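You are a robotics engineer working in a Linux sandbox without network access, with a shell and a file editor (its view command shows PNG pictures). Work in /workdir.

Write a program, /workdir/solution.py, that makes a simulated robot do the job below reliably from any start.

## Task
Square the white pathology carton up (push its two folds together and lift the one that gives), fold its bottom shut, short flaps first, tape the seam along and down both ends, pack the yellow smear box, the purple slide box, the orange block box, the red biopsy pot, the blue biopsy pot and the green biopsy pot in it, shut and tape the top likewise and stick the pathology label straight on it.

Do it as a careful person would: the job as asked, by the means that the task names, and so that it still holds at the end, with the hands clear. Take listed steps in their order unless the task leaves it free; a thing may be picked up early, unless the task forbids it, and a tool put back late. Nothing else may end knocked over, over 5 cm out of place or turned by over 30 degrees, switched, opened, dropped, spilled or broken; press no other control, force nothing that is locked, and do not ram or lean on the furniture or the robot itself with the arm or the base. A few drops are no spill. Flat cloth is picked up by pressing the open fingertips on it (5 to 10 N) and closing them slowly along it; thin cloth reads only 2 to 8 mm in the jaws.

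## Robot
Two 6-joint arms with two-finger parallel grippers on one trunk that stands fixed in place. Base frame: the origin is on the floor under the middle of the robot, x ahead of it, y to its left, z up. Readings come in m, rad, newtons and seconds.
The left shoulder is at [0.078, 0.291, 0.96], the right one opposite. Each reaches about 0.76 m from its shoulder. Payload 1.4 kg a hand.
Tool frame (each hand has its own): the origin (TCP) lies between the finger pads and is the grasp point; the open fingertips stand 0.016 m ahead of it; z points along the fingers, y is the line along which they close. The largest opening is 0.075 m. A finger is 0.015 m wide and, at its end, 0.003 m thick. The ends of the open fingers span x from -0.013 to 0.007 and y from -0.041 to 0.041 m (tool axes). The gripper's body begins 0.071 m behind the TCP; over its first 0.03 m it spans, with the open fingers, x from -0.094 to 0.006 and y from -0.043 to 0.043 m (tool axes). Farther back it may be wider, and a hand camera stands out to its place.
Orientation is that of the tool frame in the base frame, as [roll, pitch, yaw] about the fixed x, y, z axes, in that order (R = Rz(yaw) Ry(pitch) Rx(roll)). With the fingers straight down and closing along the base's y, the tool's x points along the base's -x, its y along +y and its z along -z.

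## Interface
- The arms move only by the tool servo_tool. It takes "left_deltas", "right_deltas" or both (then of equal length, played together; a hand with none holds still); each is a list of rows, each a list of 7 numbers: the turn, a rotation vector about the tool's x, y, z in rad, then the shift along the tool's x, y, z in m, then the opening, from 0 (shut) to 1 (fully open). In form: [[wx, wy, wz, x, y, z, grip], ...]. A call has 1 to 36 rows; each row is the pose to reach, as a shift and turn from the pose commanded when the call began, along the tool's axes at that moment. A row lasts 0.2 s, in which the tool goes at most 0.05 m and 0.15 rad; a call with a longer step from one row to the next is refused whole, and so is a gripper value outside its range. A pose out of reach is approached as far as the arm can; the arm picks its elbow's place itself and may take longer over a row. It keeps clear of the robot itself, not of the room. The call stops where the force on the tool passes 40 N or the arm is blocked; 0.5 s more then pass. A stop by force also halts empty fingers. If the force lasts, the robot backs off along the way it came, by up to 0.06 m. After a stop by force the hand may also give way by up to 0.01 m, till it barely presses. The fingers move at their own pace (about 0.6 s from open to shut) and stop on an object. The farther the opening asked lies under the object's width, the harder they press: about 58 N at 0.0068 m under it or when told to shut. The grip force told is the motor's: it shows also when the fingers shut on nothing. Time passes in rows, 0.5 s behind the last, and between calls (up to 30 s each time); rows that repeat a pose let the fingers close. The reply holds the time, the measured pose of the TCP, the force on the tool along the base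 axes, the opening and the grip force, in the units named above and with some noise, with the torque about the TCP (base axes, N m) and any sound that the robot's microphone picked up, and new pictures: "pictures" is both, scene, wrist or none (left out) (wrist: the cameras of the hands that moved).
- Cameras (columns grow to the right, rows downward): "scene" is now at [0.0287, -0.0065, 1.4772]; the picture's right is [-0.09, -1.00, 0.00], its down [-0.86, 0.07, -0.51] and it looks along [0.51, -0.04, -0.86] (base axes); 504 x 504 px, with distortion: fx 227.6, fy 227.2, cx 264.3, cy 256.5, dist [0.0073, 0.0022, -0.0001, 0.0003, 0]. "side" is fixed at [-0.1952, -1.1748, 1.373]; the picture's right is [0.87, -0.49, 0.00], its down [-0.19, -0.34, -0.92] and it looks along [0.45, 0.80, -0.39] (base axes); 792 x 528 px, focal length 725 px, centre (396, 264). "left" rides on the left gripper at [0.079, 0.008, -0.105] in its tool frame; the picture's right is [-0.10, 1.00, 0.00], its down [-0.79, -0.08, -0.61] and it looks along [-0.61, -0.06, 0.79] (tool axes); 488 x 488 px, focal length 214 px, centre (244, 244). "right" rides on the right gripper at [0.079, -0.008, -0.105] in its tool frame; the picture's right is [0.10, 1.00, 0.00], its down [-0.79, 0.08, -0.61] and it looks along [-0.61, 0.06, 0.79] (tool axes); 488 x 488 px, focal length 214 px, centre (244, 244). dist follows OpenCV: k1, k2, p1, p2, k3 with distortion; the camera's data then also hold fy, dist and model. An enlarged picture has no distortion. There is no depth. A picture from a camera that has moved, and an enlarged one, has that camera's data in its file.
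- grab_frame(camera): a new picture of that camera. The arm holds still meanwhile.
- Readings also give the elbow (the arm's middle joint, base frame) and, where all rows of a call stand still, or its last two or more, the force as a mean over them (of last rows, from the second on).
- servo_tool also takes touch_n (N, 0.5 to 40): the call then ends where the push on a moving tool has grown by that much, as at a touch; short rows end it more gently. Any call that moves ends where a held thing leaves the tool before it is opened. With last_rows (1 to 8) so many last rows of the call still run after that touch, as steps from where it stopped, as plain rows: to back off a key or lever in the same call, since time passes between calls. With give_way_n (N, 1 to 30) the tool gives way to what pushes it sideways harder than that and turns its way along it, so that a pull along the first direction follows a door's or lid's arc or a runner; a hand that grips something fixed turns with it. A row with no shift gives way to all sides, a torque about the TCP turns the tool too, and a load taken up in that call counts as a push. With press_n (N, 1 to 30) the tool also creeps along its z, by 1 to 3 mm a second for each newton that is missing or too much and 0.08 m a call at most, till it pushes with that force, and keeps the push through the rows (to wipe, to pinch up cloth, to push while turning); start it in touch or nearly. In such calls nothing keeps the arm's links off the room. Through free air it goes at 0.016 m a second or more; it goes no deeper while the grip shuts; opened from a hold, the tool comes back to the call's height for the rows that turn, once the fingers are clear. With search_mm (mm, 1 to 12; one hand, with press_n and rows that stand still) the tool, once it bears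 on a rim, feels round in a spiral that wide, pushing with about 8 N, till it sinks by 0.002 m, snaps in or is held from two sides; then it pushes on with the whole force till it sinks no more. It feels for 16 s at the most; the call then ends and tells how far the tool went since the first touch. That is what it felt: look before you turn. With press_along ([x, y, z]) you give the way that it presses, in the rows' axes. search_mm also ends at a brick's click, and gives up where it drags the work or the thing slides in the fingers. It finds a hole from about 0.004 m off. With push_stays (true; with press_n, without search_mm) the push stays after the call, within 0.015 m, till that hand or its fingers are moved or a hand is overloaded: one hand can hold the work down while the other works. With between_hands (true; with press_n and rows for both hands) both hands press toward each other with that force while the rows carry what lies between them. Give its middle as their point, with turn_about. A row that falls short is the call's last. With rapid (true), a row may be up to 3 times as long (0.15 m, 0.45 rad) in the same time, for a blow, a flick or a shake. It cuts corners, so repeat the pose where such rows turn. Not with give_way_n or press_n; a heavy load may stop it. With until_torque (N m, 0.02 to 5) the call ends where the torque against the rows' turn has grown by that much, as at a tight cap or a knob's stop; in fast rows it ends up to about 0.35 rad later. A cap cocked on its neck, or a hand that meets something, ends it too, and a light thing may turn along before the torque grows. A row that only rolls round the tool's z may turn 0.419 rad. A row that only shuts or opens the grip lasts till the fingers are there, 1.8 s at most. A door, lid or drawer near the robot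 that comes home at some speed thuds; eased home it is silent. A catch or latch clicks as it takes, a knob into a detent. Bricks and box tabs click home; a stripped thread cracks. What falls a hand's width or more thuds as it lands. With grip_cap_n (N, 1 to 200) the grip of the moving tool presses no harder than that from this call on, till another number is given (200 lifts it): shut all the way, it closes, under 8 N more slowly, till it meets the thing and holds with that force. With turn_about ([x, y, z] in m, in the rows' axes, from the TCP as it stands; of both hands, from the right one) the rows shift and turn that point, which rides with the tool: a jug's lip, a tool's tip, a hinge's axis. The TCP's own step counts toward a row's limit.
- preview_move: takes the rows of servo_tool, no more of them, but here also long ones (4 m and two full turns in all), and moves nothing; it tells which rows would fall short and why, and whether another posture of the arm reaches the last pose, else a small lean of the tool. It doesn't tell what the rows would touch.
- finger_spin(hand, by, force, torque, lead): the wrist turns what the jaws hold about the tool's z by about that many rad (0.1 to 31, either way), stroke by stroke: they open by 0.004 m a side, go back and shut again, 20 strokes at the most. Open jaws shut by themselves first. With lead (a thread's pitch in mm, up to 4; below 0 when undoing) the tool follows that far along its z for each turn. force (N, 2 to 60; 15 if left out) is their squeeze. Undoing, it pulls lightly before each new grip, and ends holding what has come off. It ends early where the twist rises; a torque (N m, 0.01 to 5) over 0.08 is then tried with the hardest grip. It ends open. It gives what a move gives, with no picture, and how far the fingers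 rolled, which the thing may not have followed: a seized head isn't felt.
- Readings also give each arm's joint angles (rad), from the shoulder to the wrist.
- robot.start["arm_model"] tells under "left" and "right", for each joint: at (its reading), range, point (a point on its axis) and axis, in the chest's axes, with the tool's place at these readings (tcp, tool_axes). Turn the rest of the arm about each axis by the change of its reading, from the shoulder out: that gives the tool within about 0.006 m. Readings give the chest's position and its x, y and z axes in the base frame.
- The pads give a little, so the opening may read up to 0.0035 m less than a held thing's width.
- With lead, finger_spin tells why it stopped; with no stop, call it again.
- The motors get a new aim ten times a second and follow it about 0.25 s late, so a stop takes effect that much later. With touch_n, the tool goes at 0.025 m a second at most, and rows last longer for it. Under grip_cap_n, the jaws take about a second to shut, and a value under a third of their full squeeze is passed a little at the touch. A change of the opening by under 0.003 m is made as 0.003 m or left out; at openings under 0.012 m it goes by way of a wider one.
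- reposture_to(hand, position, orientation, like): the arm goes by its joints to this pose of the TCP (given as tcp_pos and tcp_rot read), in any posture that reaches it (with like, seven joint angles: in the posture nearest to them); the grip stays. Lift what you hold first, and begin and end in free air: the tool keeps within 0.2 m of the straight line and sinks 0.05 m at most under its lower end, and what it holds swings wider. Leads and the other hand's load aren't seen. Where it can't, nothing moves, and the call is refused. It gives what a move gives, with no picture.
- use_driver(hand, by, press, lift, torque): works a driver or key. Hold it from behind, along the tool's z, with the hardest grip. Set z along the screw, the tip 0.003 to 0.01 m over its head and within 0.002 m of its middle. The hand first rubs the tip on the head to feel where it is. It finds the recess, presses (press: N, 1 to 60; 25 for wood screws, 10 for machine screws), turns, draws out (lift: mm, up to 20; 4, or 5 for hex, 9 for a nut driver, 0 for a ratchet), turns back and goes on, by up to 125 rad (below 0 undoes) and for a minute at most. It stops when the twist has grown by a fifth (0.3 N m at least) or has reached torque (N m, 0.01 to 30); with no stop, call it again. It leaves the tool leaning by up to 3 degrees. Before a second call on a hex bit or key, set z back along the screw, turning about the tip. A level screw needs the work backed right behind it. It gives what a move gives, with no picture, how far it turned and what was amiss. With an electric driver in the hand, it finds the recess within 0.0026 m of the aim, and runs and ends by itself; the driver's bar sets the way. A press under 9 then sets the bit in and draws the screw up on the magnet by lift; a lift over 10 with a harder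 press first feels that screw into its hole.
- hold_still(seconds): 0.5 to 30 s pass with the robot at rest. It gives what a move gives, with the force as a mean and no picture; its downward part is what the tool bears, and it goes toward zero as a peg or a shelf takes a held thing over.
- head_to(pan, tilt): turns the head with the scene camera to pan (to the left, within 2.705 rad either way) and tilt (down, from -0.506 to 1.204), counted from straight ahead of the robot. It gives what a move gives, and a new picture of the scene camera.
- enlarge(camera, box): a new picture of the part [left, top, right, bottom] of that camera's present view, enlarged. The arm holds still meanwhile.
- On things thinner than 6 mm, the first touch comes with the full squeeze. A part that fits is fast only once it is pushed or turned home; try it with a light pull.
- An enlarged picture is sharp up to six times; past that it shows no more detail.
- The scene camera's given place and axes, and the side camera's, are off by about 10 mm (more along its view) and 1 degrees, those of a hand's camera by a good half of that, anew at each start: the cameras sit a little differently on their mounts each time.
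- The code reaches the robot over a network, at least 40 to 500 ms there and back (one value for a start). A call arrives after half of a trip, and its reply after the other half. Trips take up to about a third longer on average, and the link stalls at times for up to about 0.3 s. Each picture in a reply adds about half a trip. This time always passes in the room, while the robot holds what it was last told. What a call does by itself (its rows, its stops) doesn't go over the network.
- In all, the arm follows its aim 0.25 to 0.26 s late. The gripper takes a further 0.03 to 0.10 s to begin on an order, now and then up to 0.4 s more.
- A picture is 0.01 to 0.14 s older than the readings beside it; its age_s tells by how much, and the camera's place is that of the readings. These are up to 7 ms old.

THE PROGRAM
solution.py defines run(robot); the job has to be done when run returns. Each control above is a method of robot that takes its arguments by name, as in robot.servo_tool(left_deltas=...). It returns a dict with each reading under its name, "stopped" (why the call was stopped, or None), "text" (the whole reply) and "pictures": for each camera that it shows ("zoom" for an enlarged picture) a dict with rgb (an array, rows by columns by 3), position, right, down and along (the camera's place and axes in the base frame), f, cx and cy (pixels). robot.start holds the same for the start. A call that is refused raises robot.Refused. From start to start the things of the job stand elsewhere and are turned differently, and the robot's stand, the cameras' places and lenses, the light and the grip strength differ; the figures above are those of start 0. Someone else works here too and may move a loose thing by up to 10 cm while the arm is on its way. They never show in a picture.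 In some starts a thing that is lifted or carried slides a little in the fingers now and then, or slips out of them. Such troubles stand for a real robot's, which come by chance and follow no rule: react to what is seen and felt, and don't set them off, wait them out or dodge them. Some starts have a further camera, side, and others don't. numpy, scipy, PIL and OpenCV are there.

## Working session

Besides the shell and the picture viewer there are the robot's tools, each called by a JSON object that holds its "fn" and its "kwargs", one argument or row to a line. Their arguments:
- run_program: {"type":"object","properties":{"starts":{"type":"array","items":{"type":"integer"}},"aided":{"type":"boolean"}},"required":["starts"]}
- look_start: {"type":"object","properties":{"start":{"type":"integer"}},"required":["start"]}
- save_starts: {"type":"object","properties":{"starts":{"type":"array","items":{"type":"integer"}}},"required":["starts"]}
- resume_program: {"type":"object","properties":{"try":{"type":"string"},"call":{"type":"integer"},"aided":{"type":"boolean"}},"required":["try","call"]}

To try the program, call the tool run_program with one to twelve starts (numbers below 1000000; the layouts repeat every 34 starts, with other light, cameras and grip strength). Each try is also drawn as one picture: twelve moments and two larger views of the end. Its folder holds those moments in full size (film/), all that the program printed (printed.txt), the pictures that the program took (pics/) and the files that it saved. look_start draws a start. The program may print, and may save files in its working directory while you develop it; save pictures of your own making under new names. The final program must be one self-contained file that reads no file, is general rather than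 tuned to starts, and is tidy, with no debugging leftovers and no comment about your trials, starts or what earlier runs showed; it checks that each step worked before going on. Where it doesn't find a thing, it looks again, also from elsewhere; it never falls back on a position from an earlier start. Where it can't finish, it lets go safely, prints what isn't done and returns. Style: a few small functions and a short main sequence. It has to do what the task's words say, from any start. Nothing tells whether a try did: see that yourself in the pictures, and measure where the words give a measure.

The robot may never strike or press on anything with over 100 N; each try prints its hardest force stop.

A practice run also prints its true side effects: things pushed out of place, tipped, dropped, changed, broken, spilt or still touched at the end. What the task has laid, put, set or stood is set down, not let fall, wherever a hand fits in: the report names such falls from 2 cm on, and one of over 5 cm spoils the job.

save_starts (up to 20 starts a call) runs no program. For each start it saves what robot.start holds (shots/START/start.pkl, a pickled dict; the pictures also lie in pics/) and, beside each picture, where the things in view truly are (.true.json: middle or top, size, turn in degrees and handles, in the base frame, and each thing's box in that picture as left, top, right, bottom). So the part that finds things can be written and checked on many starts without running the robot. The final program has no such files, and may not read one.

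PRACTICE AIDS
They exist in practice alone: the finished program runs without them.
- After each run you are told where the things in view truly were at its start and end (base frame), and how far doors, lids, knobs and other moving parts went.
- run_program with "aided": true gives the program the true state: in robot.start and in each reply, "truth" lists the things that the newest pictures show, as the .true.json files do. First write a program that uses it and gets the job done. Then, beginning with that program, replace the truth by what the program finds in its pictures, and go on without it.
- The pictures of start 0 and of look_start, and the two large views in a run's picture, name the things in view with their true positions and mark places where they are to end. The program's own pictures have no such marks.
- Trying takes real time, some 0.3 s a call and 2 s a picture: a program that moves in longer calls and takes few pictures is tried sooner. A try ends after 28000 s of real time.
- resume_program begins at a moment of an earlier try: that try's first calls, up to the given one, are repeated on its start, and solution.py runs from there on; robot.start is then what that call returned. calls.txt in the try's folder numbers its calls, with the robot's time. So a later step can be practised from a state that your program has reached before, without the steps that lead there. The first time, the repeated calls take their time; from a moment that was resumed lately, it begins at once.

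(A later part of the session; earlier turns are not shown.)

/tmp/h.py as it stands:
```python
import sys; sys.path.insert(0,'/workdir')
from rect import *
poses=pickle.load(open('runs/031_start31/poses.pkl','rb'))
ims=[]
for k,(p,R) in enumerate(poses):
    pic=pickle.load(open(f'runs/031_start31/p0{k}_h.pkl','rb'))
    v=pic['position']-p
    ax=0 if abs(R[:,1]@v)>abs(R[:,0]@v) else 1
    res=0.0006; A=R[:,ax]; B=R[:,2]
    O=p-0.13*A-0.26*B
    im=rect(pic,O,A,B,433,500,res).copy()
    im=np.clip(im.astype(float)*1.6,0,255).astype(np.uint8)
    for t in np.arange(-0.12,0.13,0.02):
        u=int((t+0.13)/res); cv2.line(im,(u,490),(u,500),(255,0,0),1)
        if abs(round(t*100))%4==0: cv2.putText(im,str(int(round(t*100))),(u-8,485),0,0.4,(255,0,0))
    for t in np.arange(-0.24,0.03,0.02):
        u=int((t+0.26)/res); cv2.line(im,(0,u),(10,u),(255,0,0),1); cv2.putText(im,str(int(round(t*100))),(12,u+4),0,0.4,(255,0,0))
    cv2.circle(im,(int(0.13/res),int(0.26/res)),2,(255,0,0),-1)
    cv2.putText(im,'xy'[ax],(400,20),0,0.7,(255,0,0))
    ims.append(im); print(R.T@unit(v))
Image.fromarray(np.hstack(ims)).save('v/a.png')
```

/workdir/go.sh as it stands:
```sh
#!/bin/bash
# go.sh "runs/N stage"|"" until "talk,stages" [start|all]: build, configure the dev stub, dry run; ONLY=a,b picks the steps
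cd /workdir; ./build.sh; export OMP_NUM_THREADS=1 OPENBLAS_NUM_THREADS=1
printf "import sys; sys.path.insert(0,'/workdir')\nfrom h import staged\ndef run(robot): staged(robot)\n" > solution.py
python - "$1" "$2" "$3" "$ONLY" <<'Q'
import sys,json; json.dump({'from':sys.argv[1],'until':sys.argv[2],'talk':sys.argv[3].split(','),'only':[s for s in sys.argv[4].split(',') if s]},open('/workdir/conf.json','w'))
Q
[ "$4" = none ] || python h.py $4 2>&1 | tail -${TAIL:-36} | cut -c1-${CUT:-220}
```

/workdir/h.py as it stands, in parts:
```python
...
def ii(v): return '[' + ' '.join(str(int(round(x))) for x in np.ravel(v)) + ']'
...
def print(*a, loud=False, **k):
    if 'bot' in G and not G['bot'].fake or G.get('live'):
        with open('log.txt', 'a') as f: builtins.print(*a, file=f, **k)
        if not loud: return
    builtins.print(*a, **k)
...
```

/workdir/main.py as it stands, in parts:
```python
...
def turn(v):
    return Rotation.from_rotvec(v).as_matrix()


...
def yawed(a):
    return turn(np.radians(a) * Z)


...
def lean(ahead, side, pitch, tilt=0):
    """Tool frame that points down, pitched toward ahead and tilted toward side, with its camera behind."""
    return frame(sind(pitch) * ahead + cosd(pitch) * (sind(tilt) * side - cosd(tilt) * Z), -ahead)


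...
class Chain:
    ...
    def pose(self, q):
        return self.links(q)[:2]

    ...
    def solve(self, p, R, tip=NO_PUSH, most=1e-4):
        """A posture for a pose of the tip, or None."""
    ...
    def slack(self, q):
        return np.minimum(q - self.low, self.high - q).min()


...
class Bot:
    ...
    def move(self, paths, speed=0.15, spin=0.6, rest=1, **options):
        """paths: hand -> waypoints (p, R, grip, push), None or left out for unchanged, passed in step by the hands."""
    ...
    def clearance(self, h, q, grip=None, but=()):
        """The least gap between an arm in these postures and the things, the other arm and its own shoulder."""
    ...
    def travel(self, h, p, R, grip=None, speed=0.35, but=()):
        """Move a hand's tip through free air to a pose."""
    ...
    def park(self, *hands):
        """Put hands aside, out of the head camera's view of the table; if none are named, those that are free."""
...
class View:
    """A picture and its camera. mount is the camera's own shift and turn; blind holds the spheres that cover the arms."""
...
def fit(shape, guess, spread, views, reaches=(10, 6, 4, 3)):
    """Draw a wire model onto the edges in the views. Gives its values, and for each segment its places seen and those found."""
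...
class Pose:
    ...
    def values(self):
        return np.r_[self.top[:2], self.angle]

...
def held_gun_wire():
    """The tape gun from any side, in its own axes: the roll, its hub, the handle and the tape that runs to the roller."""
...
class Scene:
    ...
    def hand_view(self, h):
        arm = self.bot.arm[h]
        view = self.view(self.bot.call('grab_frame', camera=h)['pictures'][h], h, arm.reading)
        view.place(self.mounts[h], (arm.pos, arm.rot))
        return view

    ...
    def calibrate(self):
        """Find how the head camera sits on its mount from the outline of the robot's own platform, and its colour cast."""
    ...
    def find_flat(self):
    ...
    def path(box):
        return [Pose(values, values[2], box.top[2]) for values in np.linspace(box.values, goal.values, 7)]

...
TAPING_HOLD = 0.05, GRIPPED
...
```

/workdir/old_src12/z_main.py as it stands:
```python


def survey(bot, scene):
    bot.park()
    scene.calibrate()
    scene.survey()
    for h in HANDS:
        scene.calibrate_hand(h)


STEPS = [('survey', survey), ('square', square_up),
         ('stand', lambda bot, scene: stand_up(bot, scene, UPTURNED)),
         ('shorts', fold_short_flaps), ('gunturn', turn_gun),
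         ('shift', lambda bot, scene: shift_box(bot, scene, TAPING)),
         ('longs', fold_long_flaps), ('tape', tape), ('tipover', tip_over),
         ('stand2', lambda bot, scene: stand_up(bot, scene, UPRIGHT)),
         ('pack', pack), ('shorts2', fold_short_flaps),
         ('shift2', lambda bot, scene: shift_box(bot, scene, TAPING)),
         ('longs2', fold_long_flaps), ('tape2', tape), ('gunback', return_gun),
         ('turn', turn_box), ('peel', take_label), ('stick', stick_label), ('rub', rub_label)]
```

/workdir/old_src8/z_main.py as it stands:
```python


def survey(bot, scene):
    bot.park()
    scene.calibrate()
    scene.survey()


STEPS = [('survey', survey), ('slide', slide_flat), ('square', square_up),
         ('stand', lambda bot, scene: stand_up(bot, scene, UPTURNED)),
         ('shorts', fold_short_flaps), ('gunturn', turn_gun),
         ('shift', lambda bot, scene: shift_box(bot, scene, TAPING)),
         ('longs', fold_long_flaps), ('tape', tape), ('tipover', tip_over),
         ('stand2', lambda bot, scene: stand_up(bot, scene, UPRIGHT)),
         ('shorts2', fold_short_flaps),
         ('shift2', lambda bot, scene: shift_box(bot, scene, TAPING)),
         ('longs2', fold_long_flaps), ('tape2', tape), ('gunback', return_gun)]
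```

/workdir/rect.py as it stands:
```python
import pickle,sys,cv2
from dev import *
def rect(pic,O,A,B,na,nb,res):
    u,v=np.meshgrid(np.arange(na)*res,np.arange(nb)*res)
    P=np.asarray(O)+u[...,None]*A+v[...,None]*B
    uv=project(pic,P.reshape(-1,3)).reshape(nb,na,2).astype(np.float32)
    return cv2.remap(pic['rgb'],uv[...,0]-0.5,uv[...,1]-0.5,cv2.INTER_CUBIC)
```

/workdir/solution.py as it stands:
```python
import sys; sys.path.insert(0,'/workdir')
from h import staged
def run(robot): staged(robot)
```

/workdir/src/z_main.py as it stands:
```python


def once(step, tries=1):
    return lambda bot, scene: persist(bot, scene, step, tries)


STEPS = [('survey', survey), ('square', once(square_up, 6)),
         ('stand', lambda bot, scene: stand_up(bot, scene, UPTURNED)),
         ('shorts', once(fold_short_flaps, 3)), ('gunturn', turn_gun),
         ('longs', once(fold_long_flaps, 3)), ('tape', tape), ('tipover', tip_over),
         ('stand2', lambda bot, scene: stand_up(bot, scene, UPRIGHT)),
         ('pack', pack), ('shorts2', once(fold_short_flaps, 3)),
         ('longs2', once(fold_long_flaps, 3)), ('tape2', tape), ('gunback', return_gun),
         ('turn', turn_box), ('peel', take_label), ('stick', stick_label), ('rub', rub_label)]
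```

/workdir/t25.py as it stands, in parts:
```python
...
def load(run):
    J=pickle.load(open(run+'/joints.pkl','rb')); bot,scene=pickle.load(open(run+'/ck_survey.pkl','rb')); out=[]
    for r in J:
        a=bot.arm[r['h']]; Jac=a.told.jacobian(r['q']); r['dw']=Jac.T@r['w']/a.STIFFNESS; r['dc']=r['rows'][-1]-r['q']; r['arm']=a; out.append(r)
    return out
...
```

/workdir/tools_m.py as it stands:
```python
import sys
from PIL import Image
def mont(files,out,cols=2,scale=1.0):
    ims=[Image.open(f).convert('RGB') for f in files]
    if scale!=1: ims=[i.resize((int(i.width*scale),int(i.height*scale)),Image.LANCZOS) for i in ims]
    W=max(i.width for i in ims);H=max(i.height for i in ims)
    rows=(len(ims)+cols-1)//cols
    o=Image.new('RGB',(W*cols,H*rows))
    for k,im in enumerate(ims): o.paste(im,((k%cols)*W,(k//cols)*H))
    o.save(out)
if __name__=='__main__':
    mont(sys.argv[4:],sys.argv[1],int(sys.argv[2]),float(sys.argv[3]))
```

```bash
cd /workdir && grep -n "84 " runs/107_start12/log.txt | cut -c1-200; ls runs/107_start12 | grep -E "p1(3[5-9]|4[0-9]).*png" | tr '\n' ' '; python tools_m.py v/a.png 2 1 runs/107_start12/p142*.png runs/107_start12/p145*.png runs/107_start12/p141*.png runs/107_start12/p144*.png; grep -h " 84  " runs/10[3-7]_start*/log.txt | cut -c1-150 | awk '{$1="";print}' | head -70
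```

```text
37:   41 ploughed  bbf=-2 bw=92 fbf=0 lbf=84 lw=88 rbf=45 rw=88 [0.355, -0.025, 0.866] -68.0 90 l[-2 2 1] r[1 -1 5]
46:   54 84  bbf=83 bw=88 fbf=1 lbf=90 ltf=0 lw=92 rbf=89 [0.474, -0.086, 0.866] -36.0 90 l[4 3 2] r[0 -3 14]
47:   57 84  bbf=45 bw=90 fbf=81 lbf=89 ltf=0 lw=90 rbf=89 [0.477, -0.09, 0.866] -35.0 90 l[1 0 3] r[-2 2 -6]
64:   fit 72 carton2 0.64/408 [519 -27 55 0 84 88 87 84] 
74:   fit 80 close 0.94/95 [308 480 -84 -7] 
76:   84 low l[1 -2 0]   85 packed l[1 0 -18]   yellow[28 -3 10]t3
103:   142 84  bbf=90 btf=69 bw=91 ftf=-15 ltf=88 rtf=88 rw=89 [0.47, -0.094, 0.792] 140.0 82 l[5 -16 30] r[1 -1 -11]
104:   145 84  btf=39 bw=91 fbf=90 ftf=49 ltf=87 rtf=86 rw=89 [0.522, -0.084, 0.853] 149.0 113 l[47 11 64] r[-3 3 -5]
107:   153 84  btf=39 bw=91 fbf=90 ftf=49 ltf=87 rtf=86 rw=89 [0.529, -0.077, 0.854] 152.0 114 l[46 12 64] r[0 2 -4]
109:   158 84  btf=40 bw=91 fbf=90 ftf=48 ltf=87 rtf=86 rw=89 [0.534, -0.074, 0.851] 150.0 114 l[48 13 63]
p135_fit_carton2.png p136_fit_carton2.png p137_fit_carton2.png p138_fit_carton2.png p139_fit_carton2.png p140_fit_carton2.png p141_fit_carton2.png p142_84.png p143_fit_carton2.png p144_fit_carton2.png p145_84.png p146_fit_carton2.png p147_fit_carton2.png p148_fit_carton2.png p149_fit_carton2.png  84 bbf=81 bw=88 fbf=-2 lbf=89 ltf=0 lw=92 rbf=89 [0.466, -0.088, 0.866] -38.0 90 l[-2 4 2] r[-3 -4 13]
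 84 bbf=46 bw=93 fbf=80 lbf=89 ltf=0 lw=87 rbf=89 [0.471, -0.087, 0.866] -39.0 90 l[8 0 5] r[-2 1 -5]
 84 bbf=71 bw=91 fbf=-8 lbf=88 ltf=0 lw=89 rbf=89 [0.453, -0.101, 0.866] -40.0 83 l[3 -10 24] r[-2 -6 6]
 84 bbf=40 bw=92 fbf=79 lbf=89 ltf=0 lw=88 rbf=89 [0.458, -0.098, 0.866] -39.0 90 l[2 0 7] r[-4 -3 -5]
 84 bbf=68 bw=92 fbf=-14 lbf=87 ltf=0 lw=88 rbf=89 [0.462, -0.085, 0.866] -39.0 82 l[1 -16 23] r[-2 -1 14]
 84 bbf=31 bw=92 fbf=80 lbf=89 ltf=0 lw=88 rbf=89 [0.461, -0.084, 0.868] -37.0 90 l[2 0 2] r[-2 2 -6]
 84 bbf=81 bw=90 fbf=45 lbf=89 ltf=0 lw=90 rbf=89 [0.466, -0.086, 0.867] -38.0 90 l[-1 -3 -1] r[-2 2 -6]
 84 bbf=83 bw=88 fbf=1 lbf=90 ltf=0 lw=92 rbf=89 [0.474, -0.086, 0.866] -36.0 90 l[4 3 2] r[0 -3 14]
 84 bbf=45 bw=90 fbf=81 lbf=89 ltf=0 lw=90 rbf=89 [0.477, -0.09, 0.866] -35.0 90 l[1 0 3] r[-2 2 -6]
 84 bbf=90 btf=69 bw=91 ftf=-15 ltf=88 rtf=88 rw=89 [0.47, -0.094, 0.792] 140.0 82 l[5 -16 30] r[1 -1 -11]
 84 btf=39 bw=91 fbf=90 ftf=49 ltf=87 rtf=86 rw=89 [0.522, -0.084, 0.853] 149.0 113 l[47 11 64] r[-3 3 -5]
 84 btf=39 bw=91 fbf=90 ftf=49 ltf=87 rtf=86 rw=89 [0.529, -0.077, 0.854] 152.0 114 l[46 12 64] r[0 2 -4]
 84 btf=40 bw=91 fbf=90 ftf=48 ltf=87 rtf=86 rw=89 [0.534, -0.074, 0.851] 150.0 114 l[48 13 63]
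 84 bbf=81 bw=88 fbf=-1 lbf=90 ltf=0 lw=92 rbf=89 [0.472, -0.089, 0.866] -34.0 90 l[1 -2 1] r[1 -2 15]
 84 bbf=43 bw=90 fbf=83 lbf=89 ltf=0 lw=90 rbf=89 [0.476, -0.09, 0.866] -34.0 90 l[-1 2 -5] r[-2 -1 -4]
 84 bbf=82 bw=89 fbf=-2 lbf=89 ltf=1 lw=91 rbf=89 [0.504, -0.081, 0.867] -36.0 90 l[1 -1 0] r[5 -1 7]
 84 bbf=46 bw=92 fbf=80 lbf=89 ltf=1 lw=88 rbf=89 [0.504, -0.085, 0.867] -36.0 90 l[5 0 2] r[9 -2 -14]
 84 bbf=70 bw=92 fbf=-11 lbf=88 ltf=0 lw=88 rbf=89 [0.458, -0.093, 0.866] -39.0 82 l[3 -13 24] r[0 -2 11]
 84 bbf=35 bw=93 fbf=81 lbf=90 ltf=1 lw=87 rbf=89 [0.452, -0.09, 0.869] -40.0 90 l[1 0 7] r[-5 3 -3]
 84 bbf=83 bw=88 fbf=0 lbf=90 ltf=0 lw=92 rbf=89 [0.464, -0.092, 0.866] -36.0 90 l[1 2 2] r[-1 -3 14]
 84 bbf=46 bw=90 fbf=80 lbf=89 ltf=0 lw=90 rbf=89 [0.47, -0.093, 0.866] -36.0 90 l[3 1 5] r[-1 0 -3]
 84 bbf=79 bw=88 fbf=-1 lbf=89 ltf=1 lw=92 rbf=88 [0.478, -0.087, 0.867] -36.0 90 l[0 -8 3] r[-1 1 14]
 84 bbf=41 bw=90 fbf=82 lbf=89 ltf=1 lw=90 rbf=89 [0.48, -0.086, 0.868] -37.0 90 l[2 1 0] r[-4 1 -3]
```

View /workdir/v/a.png

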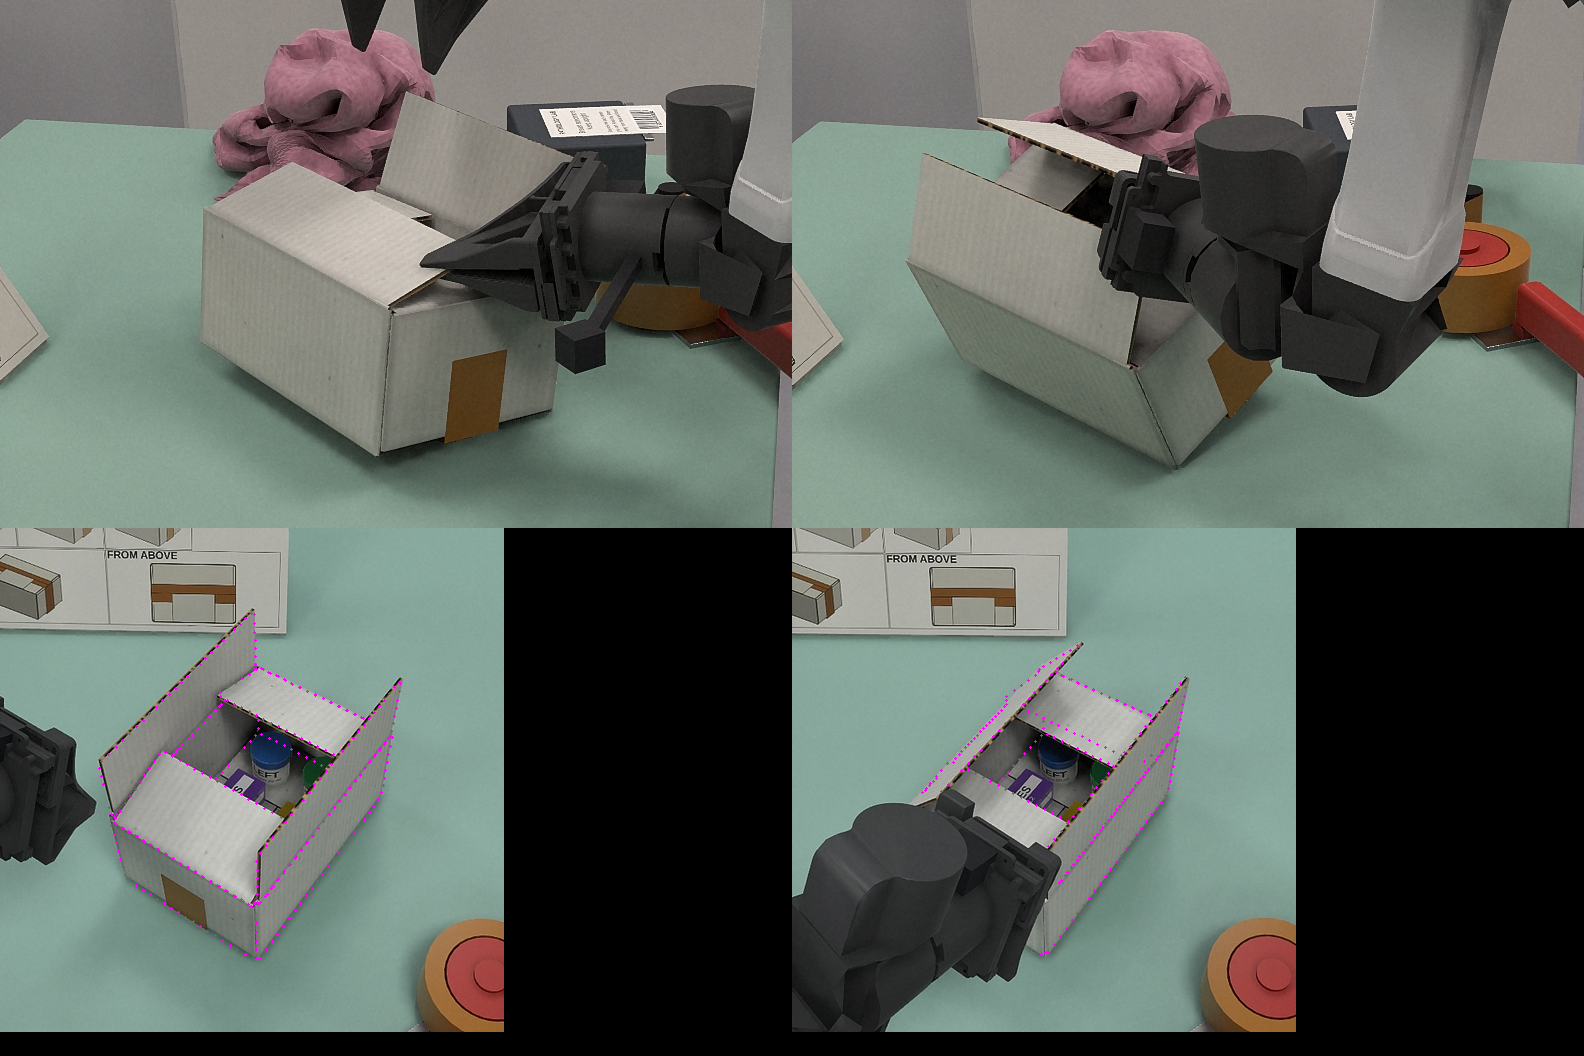

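```bash
cd /workdir && cat t24.py; grep -h -A1 "true-model" runs/10[3-7]_start*/log.txt | grep -v "^--" | sed 's/rip//g' | cut -c1-190
```

```text
import pickle,sys,glob,cv2,os
sys.path.insert(0,'/workdir')
import h,main as m, numpy as np
from main import *
for f in sorted(glob.glob('runs/10[3-9]*/p*_fit_held.pkl')):
    D=pickle.load(open(f,'rb')); run=f.rsplit('/',1)[0]
    if not D['stage'].startswith('tape') or not os.path.exists(run+'/ck_survey.pkl') or 'red tape gun' not in D['truth']: continue
    bot,scene=pickle.load(open(run+'/ck_survey.pkl','rb')); arm=bot.arm['right']
    blind=np.vstack([np.column_stack(a.body(D['q'][k][0],D['q'][k][1]/0.075))+[0,0,0,0.01] for k,a in bot.arm.items()])
    v=View(dict(D['pic'],rgb=D['pic']['rgb']*D['gains']['scene']),D['mount']['scene'],blind)
    pos,rot=arm.chain.pose(D['q']['right'][0]); place,axes=TAPING_HOLD
    def hold(values):
        lie=axes.T@turn(values[3:]); return axes.T@values[:3]-place*lie[:,0],lie
    def wire(values):
        middle,lie=hold(values); return [pos+(middle+part@lie.T)@rot.T for part in held_gun_wire()]
    g=D['truth']['red tape gun']; H,C=np.array(g['handles'][0]),np.array(g['centre'])
    def err(val):
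        mid,lie=hold(val); R=rot@lie; H0=pos+rot@mid; dH,dC=H-H0,C-H0-R@[0.0937,0.016,0]; return h.ii(dH@R*1000)+h.ii((dH+(dC-dH)*2.5)@R*1000)
    fits=[fit(wire,(0,0,z,0,d,0),[0.005,0.004,0.006,0.02,0.06,0.025],[v],(12,8,6,4,3)) for z in (-0.012,0,0.012) for d in (0,0.08,0.16)]
    r=max(fits,key=lambda r:r[2].sum()); print(f[5:],h.ii(r[0]*1000),f'{r[2].sum()/r[1].sum():.2f}/{r[1].sum()}',err(r[0]),'old',err(D['values']),'none',err(np.zeros(6)))
   true-model H, C, roller [0 1 2] [0 -1 2] [1 -5 1]
[-4 4 -31][1 5 14][0 6 4][-2 6 -3][-1 6 6][6 -20 -8][-7 -25 -58]FAIL tape tape:1565 roll_alo:1535 the roller lost the carton call 450
   true-model H, C, roller [1 -2 -2] [1 -3 -3] [2 -5 -5]
[-1 7 -28][0 10 15][0 10 5][1 10 9][0 11 2][-6 5 4][-2 0 3][7 -6 2][0 -8 1][-1 0 2][0 1 1]   69 beside  bbf=90 bw=90 fbf=90 lbf=90 lw=90 rbf=90 [0.461, -0.088, 0.866] -38.0 90 l[-2 1 -7] r[-
   true-model H, C, roller [-1 0 0] [0 -2 -1] [1 -5 -1]
[-2 6 -4][-2 7 -25][-1 9 -1][0 8 2][1 8 5][-6 -2 3][-1 -4 2][5 -4 1][1 -4 0][-1 0 1][-1 2 1]   67 beside  bbf=90 bw=91 fbf=90 lbf=90 lw=89 rbf=90 [0.476, -0.092, 0.866] -35.0 90 l[0 2 1] r[-
   true-model H, C, roller [-3 2 1] [-1 -1 0] [1 -6 0]
[0 9 6][-4 9 -21][3 10 -1][3 10 0][1 10 -6][-1 -9 24][-6 -2 10][5 1 0][4 -6 -1][3 -6 -1][-3 6 -1]   94 beside  bbf=90 bw=90 fbf=90 lbf=90 lw=90 rbf=90 [0.475, -0.093, 0.866] -33.0 90 l[0 2 -
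   true-model H, C, roller [3 -11 -6] [3 -10 -5] [3 -10 -4]
[1 8 -27][-1 11 15][-2 12 5][2 13 12][2 13 6][-13 58 11][-6 11 9][5 -9 9][5 -15 9][-1 4 9][-2 -5 10]   82 beside  bbf=90 bw=92 fbf=90 lbf=90 lw=88 rbf=90 [0.46, -0.089, 0.866] -36.0 90 l[1 -
   true-model H, C, roller [0 1 0] [0 1 0] [1 1 1]
[-2 4 -14][-2 5 9][-2 6 2][2 6 18][-14 81 22]FAIL tape tape:1626 roll_alo:1601 the roller lost the carton call 471
   true-model H, C, roller [-2 2 1] [-1 -1 0] [1 -5 -1]
[-2 9 9][-3 11 -23][-1 12 -3][1 12 -4][-2 30 31]FAIL tape tape:1626 roll_alo:1601 the roller lost the carton call 423
```

```bash
cd /workdir && cat > t28.py <<'E'
import pickle,sys,glob,cv2,os
sys.path.insert(0,'/workdir')
import h,main as m, numpy as np
from main import *
from PIL import Image
f=sys.argv[1]
D=pickle.load(open(f,'rb')); run=f.rsplit('/',1)[0]
bot,scene=pickle.load(open(run+'/ck_survey.pkl','rb')); arm=bot.arm['right']
v=View(dict(D['pic'],rgb=D['pic']['rgb']*D['gains']['scene']),D['mount']['scene'],D['blind'])
pos,rot=arm.chain.pose(D['q']['right'][0]); place,axes=TAPING_HOLD
def hold(values):
    lie=axes.T@turn(values[3:]); return axes.T@values[:3]-place*lie[:,0],lie
def wire(values):
    middle,lie=hold(values); return [pos+(middle+part@lie.T)@rot.T for part in held_gun_wire()]
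g=D['truth']['red tape gun']; H,C=np.array(g['handles'][0]),np.array(g['centre'])
print('true H,C in gun axes', (H-pos)@rot@axes.T, (C-pos)@rot@axes.T, 'nominal', [-place,0,0],[0.0937-place,0.016,0])
for z in (-0.024,-0.012,0,0.012,0.024):
  for x in (-0.015,0,0.015):
    for d in (-0.08,0,0.08,0.16,0.24):
        r=fit(wire,(x,0,z,0,d,0),[0.005,0.004,0.006,0.02,0.06,0.025],[v],(12,8,6,4,3))
        if r[2].sum()>0.5*r[1].sum(): print(x,z,d,h.ii(r[0]*1000),r[2].sum(),r[1].sum())
E
python t28.py runs/107_start23/p061_fit_held.pkl; grep -E "^(3[89][0-9]) " runs/107_start23/trace.txt | cut -c1-160; grep "^\[" runs/107_start23/log.txt | head -3 | cut -c1-300; head -12 runs/107_start23/log.txt | cut -c1-200
```

```text
true H,C in gun axes [-0.032  0.016  0.03 ] [0.063 0.032 0.027] nominal [-0.05, 0, 0] [0.0437, 0.016, 0]
0 0.024 -0.08 [-1 0 26 -5 -24 -3] 82.0 161
0 0.024 0 [-1 0 26 -4 -22 1] 83.0 161
0.015 0.024 -0.08 [17 0 29 0 17 1] 118.0 173
0.015 0.024 0 [17 0 31 -4 39 0] 124.0 168
0.015 0.024 0.08 [16 2 29 -55 49 19] 105.0 167
381 tape take_gun:1513 r[249 -568 1003]e[-1 2 3]F[0 0 0]w75 q[-97 22 147 126 158 5][0 0 -1 2 0 -1] 
382 tape take_gun:1513 r[459 -361 825]e[-4 7 6]F[0 0 0]w68 q[-27 66 160 94 157 183][1 -3 2 1 -1 -1] 
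384 tape take_gun:1513 r[457 -359 812]e[-3 6 7]F[0 0 0]w68 q[-27 68 164 89 158 186][1 -3 1 1 -1 0] 
385 tape take_gun:1513 r[460 -363 804]e[0 1 -1]F[0 0 0]w68 q[-27 70 163 88 158 186][0 0 0 0 0 0] 
386 tape take_gun:1513 r[459 -364 804]e[-1 1 -1]F[0 0 0]w68 q[-28 70 163 88 158 185][0 0 0 0 0 -1] 
387 tape take_gun:1513 r[460 -365 804]e[0 0 -1]F[0 0 0]w68 q[-27 71 162 88 158 186][0 0 0 0 0 1] 
388 tape take_gun:1516 r[460 -365 764]e[0 0 9]F[0 0 0]w68 q[-28 79 167 75 158 187][0 -2 0 3 0 1] 
389 tape take_gun:1517 r[460 -363 764]e[0 2 9]F[0 0 0]w68 q[-28 79 167 75 156 184][-1 -2 0 2 -3 -2] 
390 tape take_gun:1517 r[460 -363 763]e[0 2 8]F[0 0 0]w68 q[-28 79 167 75 156 184][0 -2 -1 2 -2 -1] 
391 tape take_gun:1518 r[467 -363 764]e[7 2 9]F[0 0 0]w22 q[-28 80 166 73 156 186][0 -2 -1 0 -2 0] 
392 tape take_gun:1521 r[467 -362 770]e[6 3 -20]F[0 0 0]w22 q[-27 78 165 76 158 188][1 5 1 -8 0 2] 
393 tape tape:1619 r[566 -218 775]e[-11 0 -15]F[0 0 0]w22 q[-27 74 165 84 161 185][0 1 1 1 3 -1] 
394 tape tape:1619 r[579 -219 790]e[2 -1 -1]F[0 0 0]w22 q[-28 73 164 83 158 186][0 0 0 0 0 0] 
395 tape tape:1619 r[605 -157 1045]e[-23 47 138]F[0 0 0]w22 q[-23 103 52 44 85 97][-3 -12 -7 57 39 46] 
396 tape tape:1619 r[630 -210 900]e[2 -6 -7]F[0 0 0]w22 q[-22 117 59 -13 47 51][-1 2 -1 1 1 0] 
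[l 0.75 [0 2 2] [-1 1 2 12 5 1 -1 3 8]]    fit 10 flat car 0.97/128 [519 -106 -1 0] 
[r 0.68 [2 2 -10] [6 -41 49 -46 -6 -36 9 -3 -3]]    fit 12 flat car 0.97/128 [519 -106 -1 0] 
   fit 0 flat car 0.98/128 [519 -106 -1 0] 
   fit 1 tape gun 0.86/142 [502 -404 6] 
   fit 2 label 0.92/133 [493 -554 9] 
   fit 3 yellow s 0.97/104 [472 226 -11] 
   fit 4 purple s 0.98/103 [513 392 -10] 
   fit 5 orange b 0.98/104 [492 309 -16] 
   fit 6 red biop 0.89/63 [605 369 -9] 
   fit 7 blue bio 0.88/66 [585 287 -9] 
   fit 8 green bi 0.87/71 [565 204 -9] 
[l 0.75 [0 2 2] [-1 1 2 12 5 1 -1 3 8]]    fit 10 flat car 0.97/128 [519 -106 -1 0] 
[r 0.68 [2 2 -10] [6 -41 49 -46 -6 -36 9 -3 -3]]    fit 12 flat car 0.97/128 [519 -106 -1 0] 
```

```bash
cd /workdir && grep -h -o -E "\[[lr] 0\.[0-9]+ \[[-0-9 ]+\] \[[-0-9 ]+\]\]" runs/10[3-7]_start*/log.txt | sort -u | head -70; for d in runs/107_start*; do echo $d $(grep -h "fit .* close" $d/log.txt | awk '{print $NF}' | tr -d ']' | tr '\n' ' '); done; ls runs/107_start23/*hand*
```

```text
[l 0.63 [-4 -3 -4] [7 -10 6 -7 9 -15 -3 5 4]]
[l 0.63 [0 2 -3] [-5 -4 8 -2 6 -9 3 -2 -1]]
[l 0.65 [-1 1 -3] [-4 2 -4 9 3 -11 6 2 -2]]
[l 0.65 [-4 -3 -4] [8 -11 7 -8 9 -15 -3 6 4]]
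[l 0.67 [1 -7 -2] [-4 0 0 14 3 -39 8 8 -3]]
[l 0.68 [1 0 -3] [-6 -3 5 0 4 -5 3 -4 0]]
[l 0.68 [2 -5 -2] [-4 -2 2 13 3 -34 11 5 0]]
[l 0.68 [2 -6 -2] [-4 -2 2 13 3 -35 10 5 -1]]
[l 0.69 [2 -6 -2] [-3 -1 5 8 3 -31 7 7 -1]]
[l 0.72 [-3 4 2] [10 -6 12 -10 24 -35 -5 2 5]]
[l 0.72 [-3 4 2] [10 -6 13 -11 24 -35 -5 1 4]]
[l 0.72 [3 -7 -1] [-3 12 -18 26 6 11 8 -1 -1]]
[l 0.75 [0 2 2] [-1 1 2 12 5 1 -1 3 8]]
[l 0.75 [0 2 6] [-22 12 -11 41 -22 44 0 -5 -3]]
[l 0.76 [1 -6 -2] [-6 9 0 9 6 10 3 -2 0]]
[l 0.77 [-1 2 6] [-19 10 -4 39 -26 37 -3 -2 -6]]
[l 0.77 [1 2 2] [-2 2 1 13 4 4 -1 0 10]]
[l 0.78 [1 -7 -2] [-6 10 -6 14 6 10 4 -3 -1]]
[l 0.78 [4 1 1] [3 -17 28 -28 10 -8 0 13 0]]
[l 0.78 [5 0 1] [4 -17 28 -27 11 -5 -1 10 1]]
[l 0.79 [5 1 1] [5 -17 27 -26 11 -5 0 9 3]]
[l 0.80 [-6 -6 3] [2 -9 17 -15 12 -16 4 3 3]]
[l 0.81 [-6 -6 3] [2 -9 16 -14 12 -17 3 3 3]]
[l 0.81 [-6 -7 3] [2 -8 15 -14 12 -16 3 3 3]]
[l 0.83 [3 -8 -1] [2 3 1 14 4 -28 1 1 3]]
[l 0.84 [-3 -1 -2] [-4 -5 12 -16 -5 -2 -1 9 -13]]
[r 0.49 [-9 -3 1] [0 19 -30 49 32 -25 -4 3 -1]]
[r 0.50 [-9 0 0] [-2 17 -28 49 30 -29 1 5 0]]
[r 0.53 [-9 -1 1] [4 17 -25 43 33 -25 0 4 1]]
[r 0.53 [-9 0 1] [4 19 -28 46 34 -23 0 3 -1]]
[r 0.58 [-8 0 0] [4 17 -21 45 27 -14 1 -2 0]]
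[r 0.60 [-4 -2 1] [-7 8 0 16 17 -33 2 5 1]]
[r 0.62 [-4 -2 1] [-8 10 -1 16 16 -35 2 6 1]]
[r 0.68 [2 2 -10] [6 -41 49 -46 -6 -36 9 -3 -3]]
[r 0.69 [-3 4 8] [-14 14 -12 27 -5 -41 -4 10 -2]]
[r 0.70 [-3 4 8] [-14 15 -16 30 -6 -40 -4 10 -3]]
[r 0.70 [2 2 -12] [0 -40 48 -46 -14 -39 8 -2 -2]]
[r 0.72 [-3 4 8] [-14 12 -12 27 -5 -38 -2 11 -4]]
[r 0.76 [-2 -7 -2] [10 -12 26 -40 10 16 -9 3 -5]]
[r 0.76 [0 -5 -4] [10 -14 27 -36 18 20 2 2 -8]]
[r 0.79 [0 1 12] [-5 6 1 6 2 9 -1 0 7]]
[r 0.81 [2 0 12] [-5 7 -1 8 2 5 -2 -3 8]]
[r 0.88 [4 -2 -7] [-3 -9 16 -16 -10 -19 -6 -2 -5]]
[r 0.89 [3 5 -9] [4 -6 8 -6 12 11 1 1 4]]
[r 0.89 [3 5 -9] [4 -6 8 -7 12 9 1 0 4]]
[r 0.91 [1 0 -8] [-2 -9 18 -18 -8 -13 -2 3 -9]]
[r 0.91 [2 5 -9] [3 -6 8 -7 11 13 2 2 2]]
[r 0.92 [4 -8 -4] [-3 -1 9 -8 -4 -27 1 5 -1]]
[r 0.92 [4 -8 -5] [-3 -1 10 -9 -4 -26 2 6 -1]]
[r 0.92 [4 -8 -5] [-3 -2 11 -9 -4 -23 2 6 -2]]
[r 0.94 [1 0 -8] [-3 -9 18 -20 -8 -10 -2 4 -12]]
runs/107_start0 -1 -6 -6 -2 -4 -2 11 -3
runs/107_start12 -4 -6 -7 0 1 3 -4 2 -2 2 0 5 -3 4
runs/107_start19 -4
runs/107_start2 -3 -10
runs/107_start23 -7 -14
runs/107_start26
runs/107_start28 -3 -1
runs/107_start33 -2
runs/107_start5 -5 -4
runs/107_start9 -6 -10
runs/107_start23/p009_hand.png
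runs/107_start23/p011_hand.png
```

View /workdir/runs/107_start23/p011_hand.png

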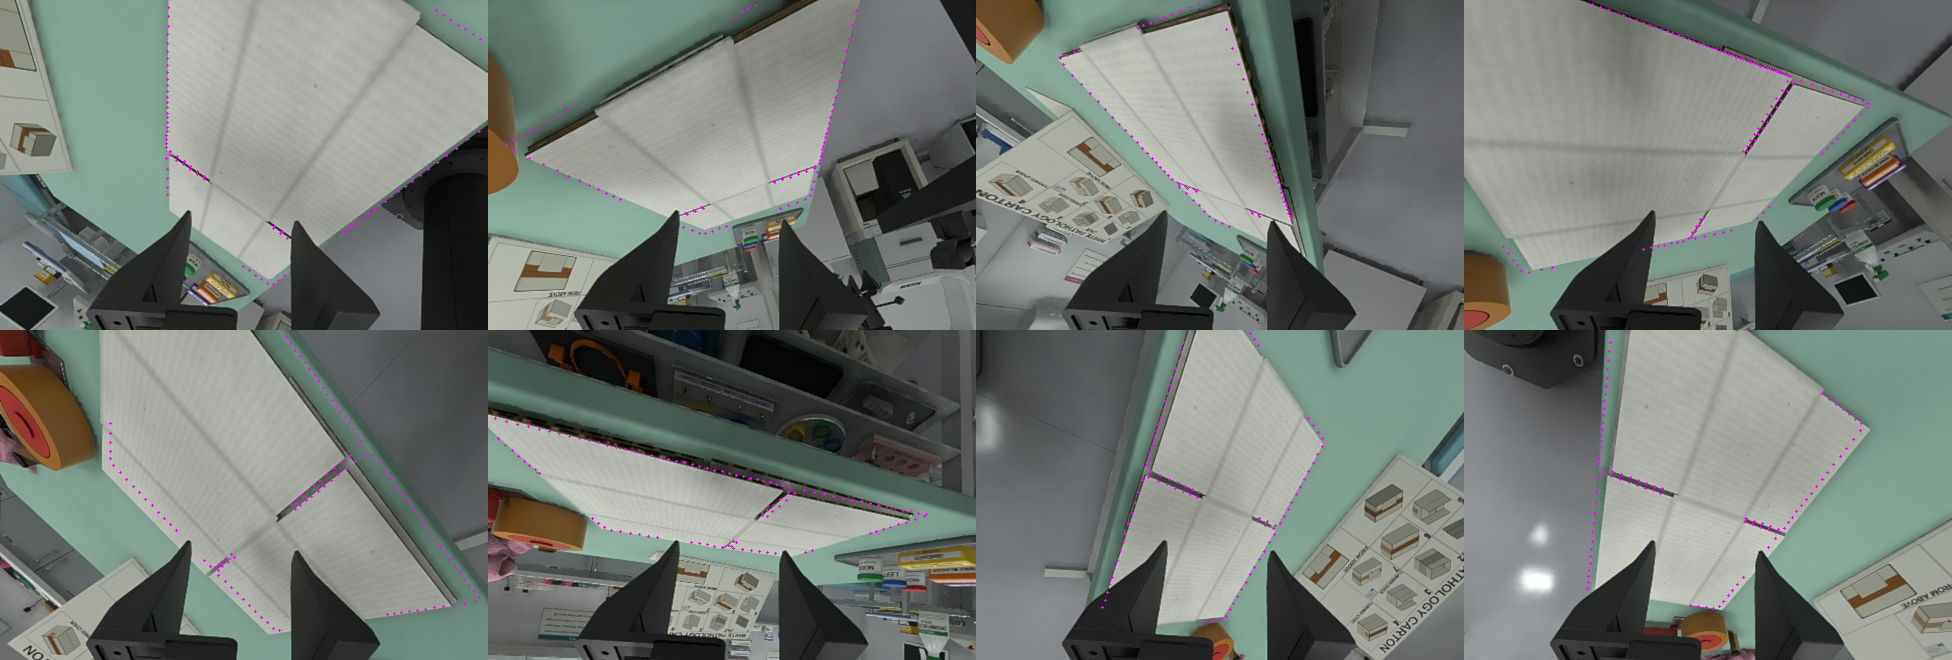

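```bash
cd /workdir; head -c 1500 off.py; ls runs | sed 's/_start.*//' | sort -un | tr '\n' ' '
```

```text
import pickle
from dev import *
st=pickle.load(open('/workdir/shots/31/start.pkl','rb'))
CH={h:Chain(st['arm_model'][h],np.array(st['chest position'])) for h in HANDS}
def reach(h,p,R,q=None):
    best=None
    for q0 in ([q] if q is not None else [])+[None]+[np.array([0,0.3,1.6,0.5,1.57+a,r]) for a in (-0.8,0.8) for r in (-1.5,1.5)]:
        qq,e=CH[h].ik(np.array(p,float),R,q0,40)
        if e<1e-3: return qq,CH[h].margin(qq)
        if best is None or e<best[1]: best=(qq,e)
    return best[0],-best[1]*5
003 004 005 006 007 008 009 010 011 012 013 014 015 016 017 018 019 020 021 022 023 024 025 026 027 028 029 030 031 032 033 034 035 036 037 038 039 040 041 042 043 044 045 046 047 048 049 050 051 052 053 054 055 056 057 058 059 060 061 062 063 064 065 066 067 068 069 070 071 072 073 074 075 076 077 078 079 080 081 082 083 084 085 086 087 088 089 090 091 092 093 094 095 096 097 098 099 100 101 102 103 104 105 106 107 
```

```bash
cd /workdir && cat >> src/z_main.py <<'E'


def gather(bot, scene):
    import pickle
    bot.park()
    scene.calibrate()
    scene.survey()
    flat, out = scene.box, {'truth': dict(bot.T), 'start': {k: v for k, v in bot.robot.start.items() if k != 'pictures'}, 'flat': scene.box}
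    for h in HANDS:
        arm, chance, postures = bot.arm[h], np.random.default_rng(0), []
        for yaw, pitch, tilt, far, du, dv in chance.uniform((-110, -15, -55, 0.24, -0.05, -0.05), (110, 75, 55, 0.36, 0.05, 0.05), (600, 6)):
            R = lean(*yawed(yaw).T[:2], pitch, tilt)
            q = arm.chain.solve(flat.at(du, dv, 0) - R @ (far * np.array([-0.5, 0, 0.86]) + [0.079, 0, -0.105]), R)
            if q is not None and arm.chain.slack(q) > 0.1 and bot.clearance(h, q, 1) > 0.04 and (arm.chain.pose(q)[0] + R @ [0.079, 0, -0.105])[2] > TABLE + 0.14:
                postures.append(q)
        chosen = postures[:1]
        while len(chosen) < 24:
            chosen.append(max(postures, key=lambda q: np.linalg.norm((np.array(chosen) - q) * [1.5, 1.5, 1.5, 1, 1, 0.7], axis=1).min()))
        out[h] = []
        for q in sorted(chosen, key=lambda q: q[5]):
            try:
                bot.travel(h, *arm.chain.pose(q), 1)
            except Trouble:
                continue
            bot.move({h: [(None,)]})
            view = scene.hand_view(h)
            out[h].append(dict(pic=view.picture, blind=view.blind, q=arm.q, reading=arm.reading, way=arm.way, joints=bot.last[h + '_joint angles'],
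                               force=np.r_[bot.last[h + '_force'], bot.last[h + '_ft_torque']]))
        bot.park()
    out['after'] = scene.find_flat()
    pickle.dump(out, open('gather.pkl', 'wb'))
E
ONLY=gather ./go.sh "" gather "none" none; cat conf.json
```

```text
{"from": "", "until": "gather", "talk": ["none"], "only": ["gather"]}
```

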